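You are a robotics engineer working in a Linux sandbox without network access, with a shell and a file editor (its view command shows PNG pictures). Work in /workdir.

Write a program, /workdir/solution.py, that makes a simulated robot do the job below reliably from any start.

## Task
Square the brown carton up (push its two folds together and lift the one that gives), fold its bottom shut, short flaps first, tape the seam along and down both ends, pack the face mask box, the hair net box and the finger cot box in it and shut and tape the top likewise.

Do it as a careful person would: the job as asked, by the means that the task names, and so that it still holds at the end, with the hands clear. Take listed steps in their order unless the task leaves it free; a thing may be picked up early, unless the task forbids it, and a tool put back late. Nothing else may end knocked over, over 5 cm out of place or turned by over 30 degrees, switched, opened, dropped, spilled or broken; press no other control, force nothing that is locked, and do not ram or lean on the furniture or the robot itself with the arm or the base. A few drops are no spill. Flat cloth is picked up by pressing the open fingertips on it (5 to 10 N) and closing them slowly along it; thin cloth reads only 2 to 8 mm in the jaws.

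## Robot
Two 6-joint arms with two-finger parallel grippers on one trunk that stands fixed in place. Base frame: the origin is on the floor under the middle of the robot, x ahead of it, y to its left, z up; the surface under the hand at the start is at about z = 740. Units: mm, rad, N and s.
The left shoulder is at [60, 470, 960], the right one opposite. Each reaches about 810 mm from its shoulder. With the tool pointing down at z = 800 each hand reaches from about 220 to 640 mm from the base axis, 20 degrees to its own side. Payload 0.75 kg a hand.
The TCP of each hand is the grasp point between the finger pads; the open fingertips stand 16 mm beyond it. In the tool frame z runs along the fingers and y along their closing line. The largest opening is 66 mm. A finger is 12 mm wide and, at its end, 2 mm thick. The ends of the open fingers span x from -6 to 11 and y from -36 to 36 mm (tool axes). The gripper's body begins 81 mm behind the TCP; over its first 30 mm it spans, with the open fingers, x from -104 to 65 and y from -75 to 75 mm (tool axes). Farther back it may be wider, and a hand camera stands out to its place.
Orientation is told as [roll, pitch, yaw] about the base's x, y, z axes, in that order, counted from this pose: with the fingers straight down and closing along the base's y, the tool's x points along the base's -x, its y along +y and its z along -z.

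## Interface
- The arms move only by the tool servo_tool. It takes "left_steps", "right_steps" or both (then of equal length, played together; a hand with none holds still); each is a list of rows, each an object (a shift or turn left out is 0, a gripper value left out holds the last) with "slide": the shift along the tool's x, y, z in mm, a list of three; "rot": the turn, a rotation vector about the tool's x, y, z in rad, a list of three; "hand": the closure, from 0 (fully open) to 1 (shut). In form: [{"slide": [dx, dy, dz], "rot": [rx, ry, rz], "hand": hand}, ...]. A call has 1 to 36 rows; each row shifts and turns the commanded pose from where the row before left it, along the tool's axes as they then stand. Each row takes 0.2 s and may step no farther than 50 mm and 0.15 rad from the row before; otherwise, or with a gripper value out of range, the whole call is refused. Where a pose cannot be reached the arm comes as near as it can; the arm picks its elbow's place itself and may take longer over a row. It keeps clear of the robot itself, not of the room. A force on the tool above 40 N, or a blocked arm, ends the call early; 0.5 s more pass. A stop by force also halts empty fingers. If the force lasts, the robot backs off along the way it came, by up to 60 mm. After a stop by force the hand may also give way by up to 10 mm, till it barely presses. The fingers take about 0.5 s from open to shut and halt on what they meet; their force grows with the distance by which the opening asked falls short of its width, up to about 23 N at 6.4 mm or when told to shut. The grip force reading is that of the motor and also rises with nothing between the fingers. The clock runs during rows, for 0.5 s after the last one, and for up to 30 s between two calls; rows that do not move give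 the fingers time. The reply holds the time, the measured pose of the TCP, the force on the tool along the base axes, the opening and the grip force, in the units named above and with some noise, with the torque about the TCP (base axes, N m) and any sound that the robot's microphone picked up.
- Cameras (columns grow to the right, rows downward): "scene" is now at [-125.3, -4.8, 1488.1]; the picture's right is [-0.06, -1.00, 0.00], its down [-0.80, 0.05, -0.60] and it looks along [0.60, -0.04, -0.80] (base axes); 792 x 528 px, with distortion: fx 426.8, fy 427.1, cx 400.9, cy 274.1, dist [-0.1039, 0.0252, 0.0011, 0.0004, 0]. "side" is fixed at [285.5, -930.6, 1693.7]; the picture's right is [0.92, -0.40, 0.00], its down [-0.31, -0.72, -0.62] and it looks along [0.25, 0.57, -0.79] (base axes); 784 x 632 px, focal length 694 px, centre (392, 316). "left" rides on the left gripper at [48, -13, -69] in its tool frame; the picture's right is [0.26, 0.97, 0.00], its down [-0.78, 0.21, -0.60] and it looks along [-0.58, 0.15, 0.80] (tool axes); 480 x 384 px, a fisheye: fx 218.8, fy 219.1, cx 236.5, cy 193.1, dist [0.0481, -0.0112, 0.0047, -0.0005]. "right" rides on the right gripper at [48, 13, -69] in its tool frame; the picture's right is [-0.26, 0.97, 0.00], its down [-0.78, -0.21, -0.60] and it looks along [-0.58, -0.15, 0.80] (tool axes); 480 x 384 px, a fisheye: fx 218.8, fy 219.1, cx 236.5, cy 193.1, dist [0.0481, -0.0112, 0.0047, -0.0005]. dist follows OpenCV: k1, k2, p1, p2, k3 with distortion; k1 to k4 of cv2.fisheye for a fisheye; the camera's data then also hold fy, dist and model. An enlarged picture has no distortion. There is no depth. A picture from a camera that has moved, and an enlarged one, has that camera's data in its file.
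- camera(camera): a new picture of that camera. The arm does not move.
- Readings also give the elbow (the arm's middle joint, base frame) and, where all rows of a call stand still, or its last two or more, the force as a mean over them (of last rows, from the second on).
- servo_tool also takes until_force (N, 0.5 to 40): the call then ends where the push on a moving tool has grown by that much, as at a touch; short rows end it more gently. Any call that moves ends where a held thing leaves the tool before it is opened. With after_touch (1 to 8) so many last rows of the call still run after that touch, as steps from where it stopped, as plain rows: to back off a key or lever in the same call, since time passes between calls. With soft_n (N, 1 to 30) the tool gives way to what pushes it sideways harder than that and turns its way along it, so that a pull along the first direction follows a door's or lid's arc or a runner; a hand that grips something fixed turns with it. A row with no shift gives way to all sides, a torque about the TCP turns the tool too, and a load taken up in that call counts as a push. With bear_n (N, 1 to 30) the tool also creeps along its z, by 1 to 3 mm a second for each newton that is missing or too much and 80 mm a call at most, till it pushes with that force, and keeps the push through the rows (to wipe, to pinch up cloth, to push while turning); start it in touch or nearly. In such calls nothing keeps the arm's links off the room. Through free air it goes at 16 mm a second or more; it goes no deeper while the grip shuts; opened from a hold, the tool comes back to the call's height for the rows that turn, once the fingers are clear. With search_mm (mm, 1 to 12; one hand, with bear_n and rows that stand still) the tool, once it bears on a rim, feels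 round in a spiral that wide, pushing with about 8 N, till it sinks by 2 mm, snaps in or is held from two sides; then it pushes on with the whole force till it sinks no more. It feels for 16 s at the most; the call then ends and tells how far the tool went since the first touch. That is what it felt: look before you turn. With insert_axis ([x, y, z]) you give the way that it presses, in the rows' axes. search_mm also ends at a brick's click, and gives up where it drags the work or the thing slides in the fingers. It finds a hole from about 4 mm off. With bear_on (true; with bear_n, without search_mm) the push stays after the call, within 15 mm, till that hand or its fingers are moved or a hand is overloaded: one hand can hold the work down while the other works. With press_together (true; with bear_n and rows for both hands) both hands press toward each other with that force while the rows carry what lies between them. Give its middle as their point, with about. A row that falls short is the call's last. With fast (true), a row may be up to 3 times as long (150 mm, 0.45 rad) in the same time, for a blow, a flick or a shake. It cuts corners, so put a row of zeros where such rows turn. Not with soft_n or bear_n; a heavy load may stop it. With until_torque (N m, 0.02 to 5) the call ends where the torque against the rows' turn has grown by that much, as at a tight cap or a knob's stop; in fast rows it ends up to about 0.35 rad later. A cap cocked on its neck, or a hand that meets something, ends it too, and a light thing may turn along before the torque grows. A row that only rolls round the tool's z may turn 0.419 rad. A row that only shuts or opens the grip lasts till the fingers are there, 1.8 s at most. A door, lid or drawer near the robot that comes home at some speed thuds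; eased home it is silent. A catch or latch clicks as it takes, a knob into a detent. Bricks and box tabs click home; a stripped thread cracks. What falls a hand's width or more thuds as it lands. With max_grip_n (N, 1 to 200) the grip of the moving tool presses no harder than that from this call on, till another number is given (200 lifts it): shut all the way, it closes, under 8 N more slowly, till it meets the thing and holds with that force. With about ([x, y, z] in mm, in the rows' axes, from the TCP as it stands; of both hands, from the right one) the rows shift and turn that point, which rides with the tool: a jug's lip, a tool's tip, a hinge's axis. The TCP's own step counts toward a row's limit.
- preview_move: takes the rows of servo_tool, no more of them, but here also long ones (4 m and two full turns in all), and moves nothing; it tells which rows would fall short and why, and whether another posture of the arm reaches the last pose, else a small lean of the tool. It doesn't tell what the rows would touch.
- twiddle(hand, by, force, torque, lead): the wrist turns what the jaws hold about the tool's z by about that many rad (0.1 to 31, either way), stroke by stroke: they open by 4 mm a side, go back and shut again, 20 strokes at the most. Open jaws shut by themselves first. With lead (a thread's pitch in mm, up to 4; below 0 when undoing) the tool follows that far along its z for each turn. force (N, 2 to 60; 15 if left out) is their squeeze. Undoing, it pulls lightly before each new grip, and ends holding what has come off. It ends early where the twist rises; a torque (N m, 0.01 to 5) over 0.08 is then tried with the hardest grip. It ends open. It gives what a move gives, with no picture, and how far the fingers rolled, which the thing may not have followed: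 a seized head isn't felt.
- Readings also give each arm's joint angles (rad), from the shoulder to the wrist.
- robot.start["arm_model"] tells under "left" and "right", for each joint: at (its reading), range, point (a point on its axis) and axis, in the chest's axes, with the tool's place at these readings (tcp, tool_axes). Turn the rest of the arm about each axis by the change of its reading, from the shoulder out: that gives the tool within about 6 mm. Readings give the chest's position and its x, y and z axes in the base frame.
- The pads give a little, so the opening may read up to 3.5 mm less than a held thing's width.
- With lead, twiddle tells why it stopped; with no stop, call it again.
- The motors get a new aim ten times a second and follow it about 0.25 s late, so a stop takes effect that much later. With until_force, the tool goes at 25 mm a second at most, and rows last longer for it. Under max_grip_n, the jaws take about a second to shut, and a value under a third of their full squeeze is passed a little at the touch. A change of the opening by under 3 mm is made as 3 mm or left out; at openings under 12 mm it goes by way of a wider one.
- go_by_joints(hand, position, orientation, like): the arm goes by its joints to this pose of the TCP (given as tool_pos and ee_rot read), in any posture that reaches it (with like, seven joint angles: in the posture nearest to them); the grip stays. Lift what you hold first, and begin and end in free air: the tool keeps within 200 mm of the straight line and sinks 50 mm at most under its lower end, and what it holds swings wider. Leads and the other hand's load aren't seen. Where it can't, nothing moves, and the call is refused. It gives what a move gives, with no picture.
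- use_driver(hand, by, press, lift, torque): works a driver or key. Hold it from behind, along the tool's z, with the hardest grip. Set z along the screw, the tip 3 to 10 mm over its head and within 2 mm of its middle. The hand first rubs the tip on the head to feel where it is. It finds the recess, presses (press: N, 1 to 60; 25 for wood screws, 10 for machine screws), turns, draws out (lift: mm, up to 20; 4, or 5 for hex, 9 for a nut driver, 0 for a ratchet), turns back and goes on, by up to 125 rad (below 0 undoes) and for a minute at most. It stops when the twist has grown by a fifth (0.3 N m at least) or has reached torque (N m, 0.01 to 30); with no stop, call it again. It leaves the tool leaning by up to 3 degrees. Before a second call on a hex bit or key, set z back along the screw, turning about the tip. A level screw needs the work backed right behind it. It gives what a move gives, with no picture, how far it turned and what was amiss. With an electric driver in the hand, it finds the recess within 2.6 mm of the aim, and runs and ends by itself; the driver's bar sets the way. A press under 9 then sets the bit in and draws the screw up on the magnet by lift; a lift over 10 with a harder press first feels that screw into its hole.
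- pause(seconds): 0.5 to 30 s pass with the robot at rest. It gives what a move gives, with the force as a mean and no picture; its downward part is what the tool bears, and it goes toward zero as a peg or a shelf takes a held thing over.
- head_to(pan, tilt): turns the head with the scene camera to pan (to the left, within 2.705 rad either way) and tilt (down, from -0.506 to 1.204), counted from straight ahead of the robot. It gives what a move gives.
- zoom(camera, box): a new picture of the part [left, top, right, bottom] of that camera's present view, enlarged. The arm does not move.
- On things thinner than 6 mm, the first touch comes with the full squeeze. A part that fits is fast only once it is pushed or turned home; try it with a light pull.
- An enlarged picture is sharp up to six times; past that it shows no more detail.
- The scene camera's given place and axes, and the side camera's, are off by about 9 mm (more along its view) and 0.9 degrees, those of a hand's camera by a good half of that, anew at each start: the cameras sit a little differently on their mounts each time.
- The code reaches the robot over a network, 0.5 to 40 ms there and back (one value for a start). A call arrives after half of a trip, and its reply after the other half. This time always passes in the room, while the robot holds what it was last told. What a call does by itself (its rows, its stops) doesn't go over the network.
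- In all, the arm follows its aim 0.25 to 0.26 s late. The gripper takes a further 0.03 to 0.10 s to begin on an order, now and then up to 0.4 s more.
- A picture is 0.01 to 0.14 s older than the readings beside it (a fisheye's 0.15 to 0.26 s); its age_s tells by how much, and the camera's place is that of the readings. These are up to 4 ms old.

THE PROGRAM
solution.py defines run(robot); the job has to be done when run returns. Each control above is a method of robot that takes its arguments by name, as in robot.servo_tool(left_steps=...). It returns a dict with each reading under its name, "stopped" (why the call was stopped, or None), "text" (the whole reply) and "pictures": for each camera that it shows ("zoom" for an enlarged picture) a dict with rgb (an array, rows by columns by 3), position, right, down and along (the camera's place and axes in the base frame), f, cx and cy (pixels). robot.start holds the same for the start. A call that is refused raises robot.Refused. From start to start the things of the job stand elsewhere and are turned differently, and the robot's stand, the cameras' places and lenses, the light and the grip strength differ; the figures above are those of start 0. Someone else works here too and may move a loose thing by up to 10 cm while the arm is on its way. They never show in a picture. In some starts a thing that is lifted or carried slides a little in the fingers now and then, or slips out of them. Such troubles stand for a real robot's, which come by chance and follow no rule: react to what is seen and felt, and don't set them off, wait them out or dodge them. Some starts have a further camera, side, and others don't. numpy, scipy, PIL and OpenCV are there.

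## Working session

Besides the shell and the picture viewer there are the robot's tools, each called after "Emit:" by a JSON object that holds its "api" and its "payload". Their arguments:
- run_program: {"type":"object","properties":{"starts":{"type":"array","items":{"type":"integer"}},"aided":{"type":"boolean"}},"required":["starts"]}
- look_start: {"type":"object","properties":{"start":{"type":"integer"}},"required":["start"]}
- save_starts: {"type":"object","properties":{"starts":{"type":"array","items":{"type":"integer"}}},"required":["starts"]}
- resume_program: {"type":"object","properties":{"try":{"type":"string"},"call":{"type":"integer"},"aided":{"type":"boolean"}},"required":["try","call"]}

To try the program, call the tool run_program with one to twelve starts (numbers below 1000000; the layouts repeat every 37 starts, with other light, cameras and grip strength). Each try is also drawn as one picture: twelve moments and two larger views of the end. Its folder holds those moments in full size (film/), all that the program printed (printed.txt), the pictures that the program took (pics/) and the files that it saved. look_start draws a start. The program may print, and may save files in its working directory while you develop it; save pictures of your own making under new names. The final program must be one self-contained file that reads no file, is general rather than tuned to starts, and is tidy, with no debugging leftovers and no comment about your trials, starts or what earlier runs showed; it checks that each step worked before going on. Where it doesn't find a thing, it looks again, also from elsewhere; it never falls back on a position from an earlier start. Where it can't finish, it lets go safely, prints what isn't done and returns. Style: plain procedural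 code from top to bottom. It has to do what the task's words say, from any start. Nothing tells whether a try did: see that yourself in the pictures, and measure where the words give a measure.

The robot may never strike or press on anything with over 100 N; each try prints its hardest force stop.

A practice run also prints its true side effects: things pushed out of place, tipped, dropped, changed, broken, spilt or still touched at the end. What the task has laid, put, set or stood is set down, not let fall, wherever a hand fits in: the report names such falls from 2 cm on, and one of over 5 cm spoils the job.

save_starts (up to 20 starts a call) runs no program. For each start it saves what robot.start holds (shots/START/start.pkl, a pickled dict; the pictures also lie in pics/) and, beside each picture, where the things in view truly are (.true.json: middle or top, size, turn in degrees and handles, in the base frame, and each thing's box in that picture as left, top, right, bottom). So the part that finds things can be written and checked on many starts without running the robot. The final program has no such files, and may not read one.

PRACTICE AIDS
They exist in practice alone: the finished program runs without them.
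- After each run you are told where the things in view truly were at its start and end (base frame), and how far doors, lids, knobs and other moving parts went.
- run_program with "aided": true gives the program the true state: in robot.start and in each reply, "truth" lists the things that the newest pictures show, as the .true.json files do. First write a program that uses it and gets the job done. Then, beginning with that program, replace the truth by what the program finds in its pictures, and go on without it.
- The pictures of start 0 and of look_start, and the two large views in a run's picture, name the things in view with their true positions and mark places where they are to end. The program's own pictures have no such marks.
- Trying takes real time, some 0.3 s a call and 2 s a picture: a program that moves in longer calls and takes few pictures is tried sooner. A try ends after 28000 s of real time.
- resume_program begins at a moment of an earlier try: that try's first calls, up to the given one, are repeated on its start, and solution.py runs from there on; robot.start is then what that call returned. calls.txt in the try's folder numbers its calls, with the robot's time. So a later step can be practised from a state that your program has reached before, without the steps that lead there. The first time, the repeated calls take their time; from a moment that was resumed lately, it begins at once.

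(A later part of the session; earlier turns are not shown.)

```bash
cd /workdir; cat dev/v.py dev/f.py
```

```text
# ---------------------------------------------------------------- pictures

TINTS = {'card': (51, 32, 0.135), 'tape': (58, 11, 0.47), 'red': (0, 22, 0.45),
         'face mask': (224, 20, 0.33), 'hair net': (291, 30, 0.3), 'finger cot': (81, 11, 0.42)}
CORNERS = vec(*[(i, j, k) for i in (-1, 1) for j in (-1, 1) for k in (-1, 1)])


def corners(block):
    return block[0] + CORNERS * block[2] @ block[1]


def project(pic, P):
    """Pixels of base-frame points in a picture."""
    d = (P - pic['position']) @ np.array([pic['right'], pic['down'], pic['along']]).T
    xy, k = d[..., :2] / np.maximum(d[..., 2:], 5), pic.get('dist')
    if pic.get('model') == 'fisheye':
        r = np.linalg.norm(d[..., :2], axis=-1, keepdims=True) + 1e-9
        t = np.arctan2(r, d[..., 2:])
        xy = d[..., :2] / r * t * np.polyval([*k[::-1], 1], t * t)
    elif k is not None:
        xy = xy * np.polyval([k[1], k[0], 1], (xy * xy).sum(-1, keepdims=True))
    return xy * (pic['f'], pic.get('fy', pic['f'])) + (pic['cx'], pic['cy'])


def pixels(rows, columns):
    return np.dstack(np.meshgrid(np.arange(columns), np.arange(rows)))


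def rays(pic, uv):
    """Directions of the pixels of an undistorted picture."""
    return (uv - vec(pic['cx'], pic['cy'])) / pic['f'] @ np.array([pic['right'], pic['down']]) + pic['along']


def on_level(pic, uv, z):
    d = rays(pic, uv)
    return pic['position'] + d * (z - pic['position'][2]) / d[..., 2:]


def moved(pic, x):
    """A camera shifted by x[:3] and turned by x[3:] degrees."""
    R = rotm(np.radians(x[3:]))
    return dict(pic, position=pic['position'] + x[:3], **{k: R @ pic[k] for k in ('right', 'down', 'along')})


def sampled(pic, image, P):
    """An image's values at the points P, of shape (rows, columns, 3); zero outside it."""
    return cv2.remap(image, project(pic, P).astype(np.float32), None, cv2.INTER_LINEAR)


def table_grid(xs, ys, z=TABLE):
    return np.dstack([*np.meshgrid(xs, ys, indexing='ij'), np.full((len(xs), len(ys)), z)])


def table_colour(pic):
    """The colour of the table, which is the palest wide thing in view."""
    rgb = sampled(pic, pic['rgb'], table_grid(np.arange(340, 680, 8), np.arange(-750, 150, 8))).reshape(-1, 3)
    rgb = rgb[rgb[:, 2] > 25]
    return np.median(rgb[rgb[:, 2] >= np.percentile(rgb[:, 2], 80)], axis=0)


def developed(pic):
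    """Adds hue, chroma and lightness against the table, and where the robot doesn't block the view."""
    rgb = cv2.GaussianBlur(pic['rgb'].astype(np.float32), (0, 0), 1.0) / np.float32(pic['white']) + 0.05
    u, v = np.log(rgb[..., 0] / rgb[..., 1]), np.log(rgb[..., 1] / rgb[..., 2])
    pic = dict(pic, smooth=cv2.GaussianBlur(np.float32(pic['rgb']), (0, 0), 0.6), hue=np.degrees(np.arctan2(v, u)), chroma=np.hypot(u, v), light=rgb.max(2))
    ahead = on_level(pic, pixels(*u.shape), 865)[..., 0] - 25 * (pic['position'][0] > 0)
    arms = np.uint8(ahead < 180)
    for ball in pic['robot']:
        d = ball[:3] - pic['position']
        if d @ pic['along'] > ball[3]:
            cv2.circle(arms, np.int32(project(pic, ball[:3])), int(pic['f'] * ball[3] * np.linalg.norm(d) / (d @ pic['along']) ** 2), 1, -1)
    grey = np.uint8((pic['light'] < 0.6) & (tinted(pic, 'card') < 0.3) & (pic['chroma'] < 0.3))
    hidden = (arms & cv2.morphologyEx(grey, cv2.MORPH_OPEN, np.ones((5, 5))) > 0) | (pic['rgb'].max(2) == 0)
    pic['clear'] = 1 - cv2.dilate(np.float32(hidden | (ahead < 140)), np.ones((7, 7)))
    return pic


def bare(pic):
    """A picture without what developing added, to be kept in little memory."""
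    return {key: value for key, value in pic.items() if key not in ('smooth', 'hue', 'chroma', 'light', 'clear')}


def tinted(pic, *names):
    """How surely each pixel has one of the named colours."""
    found = 0
    for hue, spread, chroma in (TINTS[name] for name in names):
        near = np.abs((pic['hue'] - hue + 180) % 360 - 180) < spread
        found = np.maximum(found, near * np.clip((pic['chroma'] / chroma - 0.65) / 0.7, 0, 1))
    return np.float32(found)


def face_table():
    """Turns the head to the table and notes the scene camera's data and the table's colour in it."""
    take(S['robot'].head_to(pan=-0.17, tilt=0.9))
    pic = take(S['robot'].camera(camera='scene'))['pictures']['scene']
    S['white']['scene'], S['head'] = table_colour(pic), dict(pic, rgb=pic['rgb'].shape[1::-1])


def look(points):
    """An enlarged picture of the scene camera round the points."""
    u = project(S['head'], points)
    box = np.clip([u.min(0) - 8, u.max(0) + 8], [(0, 0), (60, 60)], [np.subtract(S['head']['rgb'], 60), S['head']['rgb']])
    pic = take(S['robot'].zoom(camera='scene', box=box.ravel().astype(int).tolist()))['pictures']['zoom']
    spheres = np.vstack([balls(h, joints(h), held=False) for h in HANDS]) + vec(0, 0, 0, 22)
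    return developed(dict(moved(pic, S['scene']), white=S['white']['scene'], robot=spheres))


def hand_view(hand):
    """A hand camera's picture without its distortion, centred a little ahead of the fingertips."""
    raw = take(S['robot'].camera(camera=hand))['pictures'][hand]
    p, R = read_pose(hand)
    A = frame(R @ vec(-0.3, 0, 0.95), y=-R[:, 0])
    pic = dict(position=vec(*raw['position']), right=A[:, 0], down=A[:, 1], along=A[:, 2], f=250.0, cx=352.0, cy=192.0)
    pic['rgb'] = sampled(raw, raw['rgb'], pic['position'] + rays(pic, pixels(448, 704)))
    fingers = np.vstack([np.linspace((2, s * (width(hand) / 2 + 1), 13, 9), (-2, s * (width(hand) / 2 + 15), -40, 22), 12) for s in (-1, 1)])
    fingers[:, :3] = p + fingers[:, :3] @ R.T
    if hand not in S['white']:
        S['white'][hand] = table_colour(raw)
    other = HANDS[hand == 'left']
    return dict(pic, white=S['white'][hand], robot=np.vstack([fingers, balls(other, joints(other), held=False) + vec(0, 0, 0, 10)]))


def hand_camera_error(hand, q, pic, mount, bias):
    """The shift and turn of a hand's camera, at the joint readings q, that come from its mount and the joints' offsets."""
    (p0, R0), (p, R) = tool_at(hand, q), tool_at(hand, q + bias)
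    return p + R @ (R0.T @ (pic['position'] - p0) + mount[:3]) - pic['position'], R @ rotm(np.radians(mount[3:])) @ R0.T


def hand_look(hand):
    pic = developed(hand_view(hand))
    shift, R = hand_camera_error(hand, joints(hand) - S['bias'][hand], pic, S['mount'][hand], S['bias'][hand])
    return moved(pic, np.r_[shift, np.degrees(rotv(R))])


# ---------------------------------------------------------------- fitting shapes to pictures

def rim(shapes, covers):
    """Points on the outline of convex shapes, each given by its corners' pixels, where no cover hides it.
    Each point is told by two corners and its share of the way between them; the outward normals follow."""
    U, starts = np.vstack(shapes + covers), np.cumsum([0] + [len(u) for u in shapes + covers])
    hulls = [k + cv2.convexHull(np.float32(u), returnPoints=False).ravel() for k, u in zip(starts, shapes + covers)]
    normals = [(U[np.roll(h, -1)] - U[h]) @ vec((0, -1), (1, 0)) for h in hulls]
    rows = [(i, j, (k + 0.5) / count, *unit(n)) for h, normal in zip(hulls[:len(shapes)], normals) for i, j, n in zip(h, np.roll(h, -1), normal)
            for count in [min(80, int(np.linalg.norm(n) / 6 + 0.6))] for k in range(count)]
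    i, j, t, n = (part.squeeze() for part in np.hsplit(np.array(rows + [(0, 0, 0, 0, 0)] * 2), [1, 2, 3]))
    i, j, t = i.astype(int), j.astype(int), t[:, None]
    keep = n.any(1)
    for k, (h, normal) in enumerate(zip(hulls, normals)):
        for out in (0.2, 4) if k < len(shapes) else (-5, 5):
            keep &= ((U[i] + (U[j] - U[i]) * t + n * out) @ normal.T > (U[h] * normal).sum(1)).any(1)
    return i[keep], j[keep], t[keep], n[keep]


def edges(pic, seen, u, n, reach):
    """How far from each pixel u along its normal the seen patch ends (nan if it doesn't), and whether the view is clear there."""
    def along(image, steps):
        return cv2.remap(image, np.float32(u[:, None] + n[:, None] * steps[..., None]), None, cv2.INTER_LINEAR)

    w = 3 + reach // 6
    s = np.arange(-reach - w, reach + w + 1)
    total, hidden = np.cumsum(along(seen, s), 1), np.cumsum(1 - along(pic['clear'], s), 1)
    clear = hidden[:, 2 * w:] - hidden[:, :-2 * w] < 0.5
    step = (2 * total[:, w:-w] - total[:, :-2 * w] - total[:, 2 * w:]) / w * clear
    best = (step * (1 - 0.4 * np.abs(s[w:-w]) / reach)).argmax(1)
    fine = (best - reach + 0.5)[:, None] + np.arange(-4.5, 5.6, 0.5)
    rgb = along(pic['smooth'], fine)
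    rise = np.maximum(np.diff((rgb * (rgb[:, -1:] - rgb[:, :1])).sum(2)), 1e-4)[:, 4:-4] ** 3
    off = (rise * (fine[:, 4:-5] + 0.25)).sum(1) / rise.sum(1)
    return np.where(step[np.arange(len(u)), best] > 0.4, off, np.nan), clear[:, reach]


def fit(pic, seen, draw, x0, spread, reaches=(24, 12, 6, 3), covers=lambda x: []):
    """Changes x till the shapes draw(x) have the outline of what is seen; spread tells how far each number may be off.
    Returns x, the weight matrix of what the picture tells about it, and the share of the outline that disagrees."""
    x, spread = vec(*x0), vec(*spread)
    for reach in np.repeat(reaches, 2):
        i, j, t, n = rim(draw(x), covers(x))
        if len(i) < 12:
            return x, np.zeros((len(x), len(x))), 1.0
        U = np.array([np.vstack(draw(x + d)) for d in np.vstack([x * 0, np.diag(spread / 100)])])
        u = U[:, i] + (U[:, j] - U[:, i]) * t
        off, clear = edges(pic, seen, u[0], n, reach)
        J, found, off, change = ((u[1:] - u[0]) * n).sum(2).T * 100, np.isfinite(off), np.nan_to_num(off), x * 0
        for scale in (reach, reach / 2, reach / 4, reach / 4):
            left = off - J @ change
            trust = found / (1 + (left / scale) ** 2) ** 2 / (4 + reach)
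            weight = J.T * trust @ J
            change = np.linalg.solve(weight + np.eye(len(x)), J.T * trust @ off - (x - x0) / spread)
        x += change * spread
    return x, weight / np.outer(spread, spread), 1 - (found & (np.abs(left) < 3.5)).sum() / ((clear | found).sum() + 3)


def seek(pic, seen, draw, x0, z, yaws):
    """The shift along the table and the turn, of x0's first three numbers, that best lay draw(x) over what is seen."""
    small, tried = cv2.resize((seen - 0.3) * pic['clear'], None, fx=0.2, fy=0.2, interpolation=cv2.INTER_AREA), []
    h, w = small.shape
    for yaw in yaws:
        x, shape = vec(*x0[:2], x0[2] + yaw, *x0[3:]), np.zeros_like(small)
        for u in draw(x):
            cv2.fillConvexPoly(shape, cv2.convexHull(np.int32(u * 1.6 - 3)), 1, shift=3)
        _, best, _, at = cv2.minMaxLoc(cv2.matchTemplate(np.pad(small, ((h // 2,), (w // 2,))), shape, cv2.TM_CCORR))
        x[:2] = on_level(pic, project(pic, vec(*x[:2], z)) + (at - vec(w // 2, h // 2)) * 5, z)[:2]
        tried.append((best * (1 - abs(yaw) / 4000), x))
    return max(tried, key=lambda t: t[0])[1]


def drawn(pic, solids):
    return [project(pic, P) for P in solids]

# ---------------------------------------------------------------- finding things

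WHOLE_TABLE = vec(*[(x, y, z) for x in (170, 720) for y in (-800, 420) for z in (TABLE, TABLE + 60)])
BOXES = {'face mask': vec(115, 52, 42), 'hair net': vec(105, 50, 38), 'finger cot': vec(90, 46, 34)}


def level(d):
    return np.column_stack([d, np.cross(Z, d), Z])


def carton_solids(c, e, across, shear, upper, lower):
    """Walls and flaps round a middle. The flaps' angles go left, right, front, back; the upper ones lie toward e x across."""
    up, d, solids = np.cross(e, across), e * cos(shear) + across * sin(shear), []
    walls = ((-d, -e * 120, 85, 47), (d, e * 120, 85, 47), (e, -d * 85, 120, 51), (-e, d * 85, 120, 51))
    for (along, mid, length, half), *folds in zip(walls, upper, lower):
        out = np.cross(along, up)
        mid = c + mid + out * 1.75
        solids.append(corners(slab(mid, [along, up, out], (length, half, 1.75))))
        for end, deg in zip((up, -up), folds):
            flap = end * cos(deg) - out * sin(deg)
            solids.append(corners(slab(mid + end * half + flap * 43, [along, flap, end * sin(deg) + out * cos(deg)], (length - 3, 43, 1.75))))
    return solids


def lying_solids(x, y, yaw, shear=2, creased=0):
    return carton_solids(vec(x, y, TABLE + 3.5 + 85 * sin(shear)), heading(yaw), Z, shear, (creased, 0, 0, 0), (0, 0, 0, 0))


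def standing_solids(z, x, y, yaw, shear, *upper):
    """The carton with its middle at the height z, standing on its flaps or on its shut bottom."""
    return carton_solids(vec(x, y, z), heading(yaw), heading(yaw + 90), shear, upper, [90 * (z == UPRIGHT)] * 4)


def gun_solids(hub, axes):
    roll = vec(*[(55 * cos(d), 55 * sin(d), w) for d in range(0, 360, 15) for w in (-24, 25)])
    handle = vec(*[(u, -27 + v * i, w * j) for u in (-187, -57) for v, w in ((12, 12), (8, 16)) for i in (-1, 1) for j in (-1, 1)])
    return [hub + P @ axes.T for P in (roll, handle)]


def gun_covers(hub, axes):
    """The run of tape from the roll to the roller, and the side plate; they hide parts of the roll."""
    strand = vec(*[(u, v, w) for u, v in ((44, 32), (97, -60), (105, -30)) for w in (-24, 25)])
    plate = vec(*[(u, v, w) for u, v in ((-69, 12), (36, 12), (115, -58), (104, -69), (-69, -44)) for w in (-29, -26)])
    return [hub + P @ axes.T for P in (strand, plate)]


def box_block(name, x, y, yaw, foot=4, pitch=0, roll=0):
    half, axes = size_of(name) / 2, level(heading(yaw)) @ turn(Y, pitch) @ turn(X, roll)
    return slab((x, y, TABLE + foot + half[2]), axes.T, half)


def tray_block(x, y, yaw):
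    return upright((x, y, TABLE + 5.5), heading(yaw), (85, 145, 5.5))


def card_in(pic):
    return np.maximum(tinted(pic, 'card') - tinted(pic, 'tape'), 0)


def gun_in(pic):
    return cv2.morphologyEx(tinted(pic, 'red', 'tape'), cv2.MORPH_CLOSE, np.ones((7, 7)))


def tray_in(pic):
    return np.maximum(np.float32(pic['light'] < 0.55), tinted(pic, *BOXES))


def box_in(pic, name, z=TABLE + 40):
    """The hull of the largest patch of a box's colour, bridging its white labels; the box is at about the height z."""
    near = on_level(pic, pixels(*pic['hue'].shape), z)[..., 0] < 740
    colour = cv2.morphologyEx(np.uint8((tinted(pic, name) > 0.4) & near), cv2.MORPH_OPEN, np.ones((2, 2)))
    pieces = cv2.connectedComponents(colour)[1]
    colour *= np.bincount(pieces.ravel())[pieces] > 0.01 * colour.sum()
    gap = int(np.clip(22 * pic['f'] / (pic['position'][2] - z), 3, 70))
    count, patch = cv2.connectedComponents(cv2.dilate(colour, np.ones((gap, gap))))
    mask = np.zeros(colour.shape, np.float32)
    if count > 1:
        cv2.fillConvexPoly(mask, cv2.convexHull(cv2.findNonZero(colour * (patch == np.bincount(patch[colour > 0]).argmax()))), 1)
    return mask


def around(solids, mm):
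    return np.vstack([P + vec(i, j, 0) * mm for P in solids for i in (-1, 1) for j in (-1, 1)])


def viewpoints(hand, c, count):
    """Joint angles, as unlike each other as can be, from which a hand's camera looks at a point of the table."""
    other = HANDS[hand == 'left']
    rng, there, found = np.random.default_rng(len(S['place'])), balls(other, S['q'][other]), [S['q'][hand]]
    for _ in range(4000):
        camera = c + unit(rng.normal(0, 1, 3) + Z * 1.3 + homeward(hand, c) * 0.4) * rng.uniform(330, 480)
        R = frame(c - camera, y=rng.normal(0, 1, 3)) @ turn(Y, 12)
        q = arm_joints(hand, camera - R @ vec(48, 0, -69), R)
        if margin(q) > 0.15 and q[2] < 2.3 and q[4] > 0.3 and abs(q[3]) < 1.5 and abs(q[5]) < 2.2 and camera[2] > TABLE + 240 and camera[0] > 200:
            if clearance(balls(hand, q), there) > 60:
                found.append(q)
    found, chosen = np.array(found), [S['q'][hand]]
    for _ in range(count):
        chosen.append(found[np.linalg.norm((found[:, None] - chosen) * vec(2, 2, 2, 1.5, 2, 0.7), axis=2).min(1).argmax()])
    way = [chosen.pop(0)]
    while chosen:
        way.append(chosen.pop(int(np.argmin([np.abs(q - way[-1]).max() for q in chosen]))))
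    return way[1:]


def locate(name, solids, seen_in, spread=(), rest=(), covers=lambda x: [], free=HANDS, hand=None, most=0.35):
    """Fits solids(x), where x begins with a place and a turn on the table, to a picture of a thing. It looks where the thing last was,
    then over the whole table with the free hands out of the way, then with their cameras."""
    known = name in S['place']
    x0 = np.r_[S['place'].get(name, (420, -150, 0)), rest]
    for eye in [hand] * known + ['wide'] + list(free):
        if eye == 'wide':
            park(*free)
            hand, known, pic = None, False, look(WHOLE_TABLE)
        elif eye and not known:
            travel(eye, viewpoints(eye, vec(*x0[:2], TABLE), 1)[0], rest=3)
        if eye != 'wide':
            pic = hand_look(eye) if eye else look(around(solids(x0), 110))
        x = x0
        for most_turn, step, border in [(24, 8, 25)] if known else [(180, 20, 120), (180, 12, 50), (180, 6, 25)]:
            x = seek(pic, seen_in(pic), lambda x: drawn(pic, solids(x)), x, np.mean(solids(x0)[0][:, 2]), range(-most_turn, most_turn + 1, step))
            if eye not in HANDS:
                pic = look(around(solids(x), border))
        x, weight, bad = fit(pic, seen_in(pic), lambda x: drawn(pic, solids(x)), x, (20, 20, 6, *spread), covers=lambda x: drawn(pic, covers(x)))
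        doubt = np.sqrt(np.diag(np.linalg.inv(weight + np.diag(vec(20, 20, 6, *spread) ** -2)))); seen_note(name, eye, pic, solids(x), seen_in, x, bad, doubt)
        if bad < most and doubt[:2].max() < 4:
            S['place'][name], S['picture'] = x[:3], pic
            return x
    raise Failed('the %s cannot be seen' % name)


def find_flat(**options):
    """The middle and the long direction of the flat carton; its short upper wall lies at the near end of that direction."""
    new = 'carton' not in S['place']
    depth, most = (1, 0.4) if S['scene'].any() else (15, 0.7)
    x = locate('carton', lambda x: lying_solids(*x[:3]) + S['head']['along'] * x[3], card_in, (depth,), (0,), most=most, **options)
    c, e = vec(*x[:2], TABLE), heading(x[2])
    if new:
        across = np.outer(np.r_[60:130:4, -130:-60:4], np.cross(Z, e))[:, None]
        slots = [sampled(S['picture'], S['picture']['light'], c + Z * 12 + across + np.outer(np.arange(-20, 21) + s, e)) for s in (-35, 35)]
        dips = [np.mean(np.median(slot, 1) - slot.min(1)) for slot in slots]
        if dips[1] > dips[0]:
            S['place']['carton'] = x[:3] + Z * 180
            return find_flat(**options)
    S['things']['carton'] = upright(c, e, (207, 137, 14))
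    return c, e


def find_tube():
    """The middle and the long direction of the lying tube, and the angle of its short walls to the table."""
    x = locate('carton', lambda x: lying_solids(*x), card_in, (8, 12), (85, 42))
    c, e = vec(*x[:2], TABLE + 3.5 + 85 * sin(x[3])), heading(x[2])
    S['things']['carton'] = upright(c, e, (125 + 85 * abs(cos(x[3])), 137, 90))
    return c, e, x[3]


def find_standing(z, flaps, **options):
    """The middle and the long direction of the standing carton, the angle between its walls, and how far its flaps are folded."""
    x = locate('carton', lambda x: standing_solids(z, *x), card_in, (5, 8, 8, 4, 4), (88, *flaps), most=0.5, **options)
    return vec(*x[:2], z), heading(x[2]), x[3], x[4:]


def lying_gun(place):
    """The hub and the axes of the gun, lying on its side plate or, after a fall, on its roll and pointing the other way."""
    return vec(*place[:2], TABLE + 27 + 2 * S['side']), level(heading(place[2])) * (S['side'], 1, S['side'])


def gun_blocks(place):
    hub, u, v = lying_gun(place)[0], heading(place[2]) * S['side'], heading(place[2] + 90)
    return {'gun': upright(hub, u, (52, 52, 27)), 'gun handle': upright(hub - u * 120 - v * 27, u, (67, 12, 17)),
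            'gun nose': upright(hub + u * 85 - v * 42, u, (32, 27, 27))}


def find_gun(**options):
    """The hub of the lying gun and the direction from its handle to its nose."""
    x = locate('tape gun', lambda x: gun_solids(*lying_gun(x)), gun_in, covers=lambda x: gun_covers(*lying_gun(x))[:1 + (S['side'] < 0)], most=0.6, **options)
    S['things'].update(gun_blocks(x))
    return lying_gun(x)[0], heading(x[2])


def find_box(name, **options):
    """The middle and the long direction of a box; one that has fallen may lie higher and tilted."""
    spread = (12, 8, 8) if name in S['fallen'] else (1, 0.5, 0.5)
    x = locate(name + ' box', lambda x: [corners(box_block(name, *x))], lambda pic: box_in(pic, name), spread, (4, 0, 0), most=0.5, **options)
    S['things'][name] = box_block(name, *x)
    return S['things'][name][0], heading(x[2])


def find_things():
    """Notes where the gun, the boxes and their tray are."""
    find_gun()
    boxes = [find_box(name) for name in BOXES]
    x = np.r_[np.mean([b[0] for b in boxes], 0)[:2], azimuth(boxes[1][1])]
    pic = look(around([corners(tray_block(*x))], 50))
    fitted, _, bad = fit(pic, tray_in(pic), lambda x: drawn(pic, [corners(tray_block(*x))]), x, (25, 25, 8), (48, 24, 12, 6)); seen_note('tray', None, pic, [corners(tray_block(*fitted))], tray_in, fitted, bad, fitted - x)
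    S['things']['tray'] = tray_block(*(fitted if bad < 0.5 else x))
    S['things'].pop('clutter', None)


def hovering(at, find, hover, hand=None, free=HANDS):
    """Brings the hands over a thing that was just found, again if it has been moved meanwhile. A named hand's camera has the last word."""
    for _ in range(5):
        hover(*at)
        before, stood, at = at, np.hstack(list(S['q'].values())), find(free=free, hand=hand)
        if np.linalg.norm(at[0] - before[0]) + 100 * np.linalg.norm(at[1] - before[1]) < (20 if hand else 7):
            if np.any(stood != np.hstack(list(S['q'].values()))):
                hover(*before)
            return at if hand else before
    raise Failed('a thing does not stay where it is')
```

```bash
cd /workdir; cat dev/cal.py dev/s1.py
```

```text
# ---------------------------------------------------------------- calibration

def camera_error(view, x):
    """How a camera must be moved to see the flat carton where it was taken to lie, given the errors x of robot and carton."""
    hand, q, pic, flat, batch = view
    shift, R = x[:3], rotm(np.radians(x[3:6]))
    if hand:
        mount, bias = x[6:30].reshape(2, 2, 6)[HANDS.index(hand)]
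        shift, R = hand_camera_error(hand, q, pic, mount, np.radians(bias))
    dx, dy, yaw = x[30 + 3 * batch:][:3]
    back, arm = turn(Z, -yaw), pic['position'] - vec(*flat[:2], 0)
    return np.r_[back @ (arm + shift - vec(dx, dy, 0)) - arm, np.degrees(rotv(back @ R))]


def adjust(views):
    """Finds the scene camera's error, and each arm's camera error and joint offsets, that explain all views of the flat carton."""
    spread = np.r_[[7.5] * 3, [0.5] * 3, np.tile([4, 4, 6] + [0.35] * 3 + [0.8] * 3 + [2.5] * 3, 2), np.tile([30, 30, 5], views[-1][4] + 1)]
    x = spread * 0
    for reaches, leeway in (((48, 24, 12, 6), 20), ((12, 6, 3), 8), ((3,), 8)):
        sightings = []
        for view in views:
            pic, solids = developed(view[2]), lying_solids(*view[3])
            seen, weight, bad = fit(pic, card_in(pic), lambda d: drawn(moved(pic, d), solids), camera_error(view, x),
                                    np.repeat((leeway, leeway / 5), 3), reaches)
            doubt = np.linalg.inv(weight + np.eye(6) * 1e-4) + np.diag([0.3] * 3 + [0.005] * 3)
            if bad < 0.3:
                sightings.append((view, seen, np.linalg.cholesky(np.linalg.inv(doubt)).T))
        counts = [sum(s[0][0] == eye for s in sightings) for eye in (None, *HANDS)]
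        if np.less(counts, (1, 3, 3)).any():
            return None

        def misfit(x):
            off = np.array([weight @ (camera_error(view, x) - seen) for view, seen, weight in sightings])
            size = (off * off).sum(1, keepdims=True) / 4 + 1e-9
            return np.r_[x / spread / 2, (off * np.sqrt(np.log1p(size) / size)).ravel()]

        x = least_squares(misfit, x, x_scale=spread, ftol=1e-4).x
    cal_note(x, views, sightings, misfit)
    return x


def survey(views):
    """Adds views of the flat carton from all three cameras to the earlier ones, and calibrates arms and cameras by them."""
    for _ in range(3):
        c, e = find_flat()
        flat, batch = S['place']['carton'], views[-1][4] + 1 if views else 0
        new = [(None, None, moved(bare(look(around(lying_solids(*flat), 30))), -S['scene']), flat, batch)]
        for h in HANDS:
            for q in viewpoints(h, c, 7):
                travel(h, q, grip=66, rest=3, pace=0.12)
                pic = hand_view(h)
                new.append((h, joints(h) - S['bias'][h], pic, flat, batch))
            park(h)
        c2, e2 = find_flat()
        x = adjust(views + new) if np.linalg.norm(c2 - c) + 200 * np.linalg.norm(e2 - e) < 5 else None
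        if x is not None:
            views += new
            S['scene'] = x[:6]
            for h, (mount, bias) in zip(HANDS, x[6:30].reshape(2, 2, 6)):
                S['q'][h] = S['q'][h] + np.radians(bias) - S['bias'][h]
                S['mount'][h], S['bias'][h] = mount, np.radians(bias)
            return
    raise Failed('the cameras cannot be calibrated')

# ---------------------------------------------------------------- choosing where to work

def place_change(a, b):
    """The shift and the shorter turn, in degrees, from one place on the table to another."""
    return vec(b[0] - a[0], b[1] - a[1], (b[2] - a[2] + 180) % 360 - 180)


def footprint(c, e, half):
    """Points on the table along the sides of an oblong, as balls without size."""
    rim = vec(*[(i, j, 0) for t in np.linspace(-1, 1, 15) for s in (-1, 1) for i, j in ((t, s), (s, t))]) * (*half, 0)
    return np.column_stack([vec(*c[:2], TABLE + 9) + rim @ level(e).T, np.zeros(len(rim))])


def room_for(c, e, half):
    """How far an oblong on the table stays from the other things on it."""
    return gap_to(footprint(c, e, half), [(p, A, h + Z * 30) for name, (p, A, h) in S['things'].items() if name not in ('carton', *FIXED)])


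def map_table():
    """Notes which spots belong to the table's top, which is paler than the floor beyond its edges."""
    pic = look(WHOLE_TABLE)
    S['table'] = cv2.medianBlur(np.uint8(sampled(pic, pic['light'], table_grid(np.arange(0, 900, 5), np.arange(-900, 600, 5))) > 0.56), 7)


def on_table(points):
    cells = np.int32((vec(*points)[:, :2] + (-8, 900)) / 5)
    return bool(S['table'][tuple(np.clip(cells, 0, np.subtract(S['table'].shape, 1)).T)].all())


def best_of(places, cost, merit):
    """The place with the highest merit, which is 1 at most, less its cost."""
    best = (-99, None)
    for place in sorted(places, key=cost):
        if 1 - cost(place) <= best[0]:
            break
        value = 1
        for part in merit(place):
            value = min(value, part)
            if value - cost(place) <= best[0]:
                break
        best = max(best, (value - cost(place), place), key=lambda b: b[0])
    return best[1]


def work_place():
    """Where the standing carton is within both arms' reach, on the table and clear of the tray."""
    def cost(place):
        return (((vec(*place) - (365, -195, -65)) / (110, 90, 14)) ** 2).sum()

    def merit(place):
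        c, e = vec(*place[:2], UPRIGHT), heading(place[2])
        yield 1 if on_table([c - X * 62]) else -9
        yield (room_for(c, e, (128, 93)) + 4) / 24
        yield ease('left', [squeeze('left', lean(-e, 82), c + Z * 24, e, gap) for gap in (0, 35)], 0)[0]

    x, y, yaw = best_of([(x, y, yaw) for x in range(325, 470, 10) for y in range(-275, -130, 10) for yaw in range(-74, -55, 3)], cost, merit); plan_note('work', (x, y, yaw), cost, merit)
    return vec(x, y, 0), heading(yaw)


def squaring_place(flat, c2, e2):
    """Where the flat carton is best squared up, which may be where it lies, and how far it is to slide along as it opens."""
    def cost(place):
        away = np.linalg.norm(place_change(flat, place) * (1, 1, 3))
        return (((vec(*place) - (385, -200, -85, 65)) / (350, 250, 70, 120)) ** 2).sum() + (away > 0) * (0.12 + away / 2000)

    def merit(place):
        c, e = vec(*place[:2], TABLE), heading(place[2])
        fold, shift, tube = c - e * 205, place[3], c + e * (place[3] - 85) + Z * 88.5
        yield 1 if on_table([c + e * s - X * 45 for s in (-170, 170)]) and c[0] - 137 * abs(e[1]) - 205 * abs(e[0]) > 190 else -9
        yield (room_for(c, e, (207, 137)) + 12) / 24
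        yield ease('left', squaring_poses('left', fold, e, shift), 0)[0]
        yield ease('right', squaring_poses('right', fold, e, shift)[:2], 0)[0]
        yield ease('right', squaring_poses('right', fold, e, shift)[2:], 66)[0]
        yield ease('left', creasing_poses(tube, e), 0)[0]
        for h in HANDS:
            yield best_roll(h, standing_rolls(h), standing_stations(tube, e, 86, c2, e2)[::2])[0]

    places = [tuple(flat)] + [(x, y, yaw) for x in range(330, 530, 20) for y in range(-330, -90, 15) for yaw in range(-112, -55, 8)]
    best = best_of([(*place, shift) for place in places for shift in (65, 85, 105)], cost, merit); plan_note('square', best, cost, merit)
    return best[:3], best[3]


# ---------------------------------------------------------------- squaring up and standing

def drag_way(start, goal):
    """Places through which the flat carton can slide to its goal without meeting anything."""
    goal = start + place_change(start, goal)

    def room(a, b):
        return min(room_for(x, heading(x[2]), (207, 137)) for x in np.linspace(a, b, 12)[1:])

    rng = np.random.default_rng(0)
    ways = [[goal]] + [[start + (goal - start) * rng.random() + rng.normal(0, 1, 3) * (45, 45, 12), goal] for _ in range(120)]
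    enough = min(15, room(start, start), room(goal, goal))
    return max(ways, key=lambda way: min(enough, *map(room, [start] + way, way)) - np.abs(np.diff([start] + way, axis=0) * (1, 1, 3)).sum() / 100 - len(way))


def pressing(hand, spot, place, z, facing):
    """The pose with the fingertips z above a spot of the flat carton; the hand is turned as it would be with the carton at facing."""
    p, far = (vec(*x[:2], TABLE + z) + level(heading(x[2])) @ vec(*spot, 0) for x in (place, facing))
    return tip(p, lean(homeward(hand, far), np.interp(math.hypot(far[0] - 60, far[1] - 470), (630, 750), (0, 40)) * (hand == 'left')))


def drag(goal):
    """Slides the flat carton toward a place under the right fingertips; or, if it is near, turns it under those of both hands."""
    def on(hand, x, z):
        return pressing(hand, spots[hand], x, z, x if turning else S['place']['carton'])

    def play(places, z, **options):
        move(**{h: [on(h, x, z) for x in places] for h in spots}, **options)

    def comfort(spot):
        ends = [here + np.clip(change, -most, most) * t for t in (0, 1)]
        return min(0.4, *(ease('left', [pressing('left', spot, x, z, x) for z in (70, 8)], 0)[0] for x in ends)) + abs(spot[0]) / 1000

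    here, most = S['place']['carton'], vec(15, 15, 35)
    change = place_change(here, goal)
    turning = np.linalg.norm(change[:2]) < max(12, 2 * abs(change[2])) and abs(change[2]) > 2.5
    spots = {'left': max(((-180, 0), (-160, 100), (-90, 110), (-160, -100)), key=comfort), 'right': (130, 0)} if turning else {'right': (15, 0)}
    hovering((vec(*here[:2], TABLE), heading(here[2])), find_flat, lambda c, e: [travel(h, on(h, S['place']['carton'], 60), grip=0) for h in spots])
    start = S['place']['carton']
    way = [start + np.clip(change, -most, most)] if turning else drag_way(start, vec(*goal[:2], start[2]))
    play([start], 22)
    play([start], 8, step=5, rest=1, push={h: -Z * 5 for h in spots})
    for x, x2 in zip([start] + way, way):
        lead = {h: unit(on(h, x2, 0)[0] - on(h, x, 0)[0]) * 2 - Z * 5 for h in spots}
        play([x], 8, push=lead)
        play(np.linspace(x, x2, 6), 8, step=12, spin=0.06, rest=2)
    play(way[-1:], 16, rest=1, push={h: NOTHING for h in spots})
    play(way[-1:], 70)
    S['place']['carton'], S['things']['carton'] = way[-1], upright((*way[-1][:2], TABLE), heading(way[-1][2]), (207, 137, 14))
    park(*spots)


def lay_out(c2, e2):
    """Slides the flat carton till it lies well for squaring up; returns how far it is to slide along as it opens."""
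    for _ in range(10):
        find_flat()
        goal, shift = squaring_place(S['place']['carton'], c2, e2)
        if np.abs(place_change(S['place']['carton'], goal) / (6, 6, 2.5)).max() < 1:
            break
        drag(goal)
    return shift


def slant(e, deg):
    """Tool axes with the fingers pointing down and, by deg, toward e; the jaws close along e."""
    return frame(e * sin(deg) - Z * cos(deg), x=np.cross(e, Z))


def stopping(fold, e, s, z, deg):
    """The left hand's pose with its shut fingertips s beyond the left fold and z above the table."""
    return tip(fold + e * (s - 2) + Z * z, slant(e, deg))


def hooking(fold, e, s, z, half=33):
    """The right hand's pose with its outer fingertip, half from the TCP, s beyond the left fold and z above the table."""
    R = slant(e, -10)
    return tip(fold + e * s + Z * z, R, (2.5, half * np.sign(R[:, 1] @ e), 16))


def squaring_poses(hand, fold, e, shift):
    """The outermost poses of a hand in squaring up, from where it hovers."""
    if hand == 'left':
        return [stopping(fold, e, *s) for s in ((-12, 45, 24), (-8, 1, 24), (shift - 2, 1, 44), (shift - 28, 8, 32), (shift - 28, 50, 40), (shift - 60, 100, 40))]
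    return [hooking(fold, e, *s) for s in ((428, 45, 0), (428, 0, 0), (418, 11), (shift + 160, 155))]


def touch_table(hand, at):
    """Lowers shut fingertips on the table; returns how much higher than reckoned they stand."""
    go(hand, shifted(at, Z * 8))
    go(hand, shifted(at, -Z * 2), step=4, rest=2, push=-Z * 4)
    p, R = pose(hand)
    go(hand, shifted(at, Z * 35), push=NOTHING)
    return min((p + R @ vec(x, y, 16))[2] for x in (-3.5, 8.5) for y in (-2, 2)) - TABLE


def square_up(shift, height, newtons):
    """Pushes the folds together, lifts the right one till the tube stands square, and keeps hold of it there."""
    def hover(c, e):
        for h in HANDS:
            enter(h, squaring_poses(h, c - e * 205, e, shift), grip=0)

    def stop(s, z, deg=24):
        return stopping(fold, e, s, z, deg)

    def hook(s, z):
        return hooking(fold, e, s, z + lift)

    def strut(deg, newtons):
        return {'left': e * (newtons * cos(deg) + 1) - Z * 2, 'right': -newtons * (e * cos(deg) + Z * sin(deg))}

    def check():
        if abs((lag('left') - lag('right')) @ e - snug) > 25:
            move([aim('left')], [shifted(hook(440, 30), lag('left') * (-1, -1, 0))], step=12, push={h: NOTHING for h in HANDS})
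            move([shifted(aim('left'), Z * 60 - e * 10)], [shifted(aim('right'), Z * 60)])
            raise Failed('the carton does not open')

    c, e = hovering(find_flat(), find_flat, hover)
    fold = c - e * 205
    lift = touch_table('right', hooking(fold, e, 428, 0, 0)); note('touch %.1f' % lift)
    move([stop(-14, 25)], [hook(424, 35)], grip={'right': 66})
    move([stop(-12, 5)], [hook(422, 15)], step=8)
    move([stop(-10, 1)], [hook(420, height)], step=3, rest=1, push={'left': -Z * 2})
    move([stop(0, 1)], [hook(412, height)], step=3, rest=1)
    z = height
    for _ in range(8):
        high = z - lag('right')[2] - height
        if abs(high) < 0.8:
            break
        z -= np.clip(high * 0.7, -1.5, 1.5)
        go('right', hook(412, z), rest=1)
    move([stop(0, 1)], [hook(410, z)], rest=2, push=strut(0, newtons)); note('pressed z%.1f' % (z - lag('right')[2]), HANDS)
    snug = np.clip((lag('left') - lag('right')) @ e, -10, 10)
    move([stop(0, 1)], [hook(410, 26)], step=4, rest=2); note('lifted', HANDS)
    last = vec(7, 0, 24)
    for *now, newtons in ((20, 0, 24, 10), (35, 0, 24, 6), (60, shift - 35, 30, 2), (75, shift, 40, 2), (93, shift, 44, 2)):
        if now[0] < 70:
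            check()
        way = np.linspace(last, now, 4)[1:]
        move([stop(s - 2 * (d > 35), 1.5, t) for d, s, t in way], [hook(s + 240 + 170 * cos(d), 4.5 + 170 * sin(d)) for d, s, t in way],
             step=10, push=strut(now[0], newtons))
        last = now; note('arc %d %.0f' % (now[0], (lag('left') - lag('right')) @ e - snug), HANDS)
    go('right', aim('right'), rest=1, push=strut(93, 13)['right'])
    go('left', *[stop(shift - s, z, deg) for s, z, deg in ((16, 3, 38), (28, 8, 32), (28, 50, 40), (60, 100, 40))], step=20, push=NOTHING)
    for angles, newtons in (((105,), 6), ((112, 118), 3), ((105, 94), 4)):
        go('right', *[hook(shift + 240 + 170 * cos(d), 4.5 + 170 * sin(d)) for d in angles], step=10, push=-Z * newtons - e); note('over')
    go('right', aim('right'), rest=1, push=-Z * 14)
    return fold + e * (shift + 120) + Z * 88.5, e


def creasing(c, e, deg, off):
    """The left hand's pose with its fingertips off the lying tube's left bottom flap, when that is folded in by deg."""
    a = np.cross(Z, e)
    out, swing = -e * cos(deg) - a * sin(deg), np.interp(deg, (0, 45, 90), (0, 10, 35))
    return tip(c - e * 121.75 - a * 47 + (e * sin(deg) - a * cos(deg)) * 68 + out * off + Z * 15, lean(-e * cos(swing) - a * sin(swing), 75))


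def creasing_poses(c, e):
    return [creasing(c, e, *s) for s in ((0, 40), (45, 4), (90, 4))]


def lock_square(c, e):
    """Creases the left bottom flap of the lying tube inward, which keeps the tube from falling flat again."""
    a = np.cross(Z, e)
    S['things']['carton'], S['place']['carton'] = upright(c, e, (128, 137, 90)), vec(*c[:2], azimuth(e))
    enter('left', creasing_poses(c, e))
    go('left', creasing(c, e, 0, 15))
    go('left', *[creasing(c, e, d, 4) for d in (0, 15, 30, 45)], step=15, push=(e + a) * 2.5)
    go('left', *[creasing(c, e, d, 4) for d in (60, 75, 90)], step=12, rest=2, push=a * 4.5); note('locked', HANDS)
    go('left', *[creasing(c, e, d, 10) for d in (70, 50, 25, 0)], creasing(c, e, 0, 40), step=25, push=NOTHING)
    go('right', shifted(aim('right'), Z * 30), step=8, push=NOTHING)
    go('right', shifted(aim('right'), Z * 40 + e * 60)); note('free')


def squeeze(hand, R, p, e, gap):
    """The pose with a hand's fingertips gap away from its end wall, on the line through p along e."""
    d = e * SIDE[hand]
    return tip(p - d * (123.5 + gap), R, (2.5 + np.clip(R[:, 0] @ d * 30, -6, 6), 0, 16))


def turning_stations(p, e, p2, e2, height):
    """The squeezed line's point and direction, the share of the turn done and the fingers' gap, from before lifting to after setting down."""
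    up, up2 = vec(*p[:2], height), vec(*p2[:2], height)
    return [(p, e, 0, 35)] + [(up + (up2 - up) * t, unit(e + (e2 - e) * t), t, 0) for t in np.linspace(0, 1, 13)] + [(p2, e2, 1, 30)]


def best_roll(hand, rolls, stations):
    """The ease and the first joint angles of the best of a hand's rolls, and that roll; a roll gives the tool's axes along the turn."""
    best = (-99,)
    for roll in rolls:
        if best[0] < 1:
            tried = ease(hand, [squeeze(hand, roll(e, t), p, e, gap) for p, e, t, gap in stations])
            best = best if tried[0] <= best[0] else (*tried, roll)
    return best


def turn_over(rolls, stations):
    """Squeezes the end walls, turns the carton in the air and sets it down."""
    def play(stations, newtons=None, **options):
        way = {h: [squeeze(h, chosen[h](e, t), p, e, gap) for p, e, t, gap in stations] for h in HANDS}
        move(**way, push=None if newtons is None else {h: stations[-1][1] * SIDE[h] * newtons for h in HANDS}, **options)

    (p, e, *_), *air, (p2, e2, *_) = stations
    chosen = {}
    for h in HANDS:
        value, q, chosen[h] = best_roll(h, rolls[h], stations); say('roll %s %d %.2f' % (h, rolls[h].index(chosen[h]), value))
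        if q is None:
            raise Failed('the %s arm cannot turn the carton here' % h)
        travel(h, q)
    play([(p, e, 0, 12)])
    settle(*HANDS)
    play([(p, e, 0, 0)], step=5, rest=1); note('near', HANDS)
    play([(p, e, 0, 0)], 9, rest=2); note('pinch', HANDS)
    play(air[:1], step=15); note('up')
    for k in (1, 5, 9):
        play(air[k:k + 4], 9, step=15, spin=0.1)
    note('rolled', HANDS)
    play([(p2 + Z * 25, e2, 1, 0)], step=15)
    play([(p2 - Z * 2, e2, 1, 0)], step=6, rest=1); note('low', HANDS)
    play([(p2 - Z * 2, e2, 1, 3)], 0, rest=2)
    play([(p2 + Z * 5, e2, 1, 20), (p2 + Z * 40, e2, 1, 30)], step=10); note('free')


def standing_rolls(hand):
    firsts = (90, 60) if hand == 'left' else (90, 60, 30, 0, -20)
    return [lambda e, t, first=first: turn(e, first - 90 * t) @ lean(-e * SIDE[hand], 90) for first in firsts]


def standing_stations(c, e, shear, c2, e2):
    return turning_stations(c + Z * 40 + e * 40 * cos(shear), e, vec(*c2[:2], BOTTOM_UP) + np.cross(Z, e2) * 40, e2, 955)


def stand_up(c2, e2):
    """Stands the lying tube on its top flaps at the work place."""
    park(*HANDS)
    c, e, shear = find_tube()
    if shear < 70:
        raise Failed('the carton does not stay square')
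    move([aim('left')], [aim('right')], grip={'left': 60, 'right': 60})
    turn_over({h: standing_rolls(h) for h in HANDS}, standing_stations(c, e, shear, c2, e2))
    S['things']['carton'], S['place']['carton'] = upright(vec(*c2[:2], BOTTOM_UP), e2, (126, 90, 137)), vec(*c2[:2], azimuth(e2))
```

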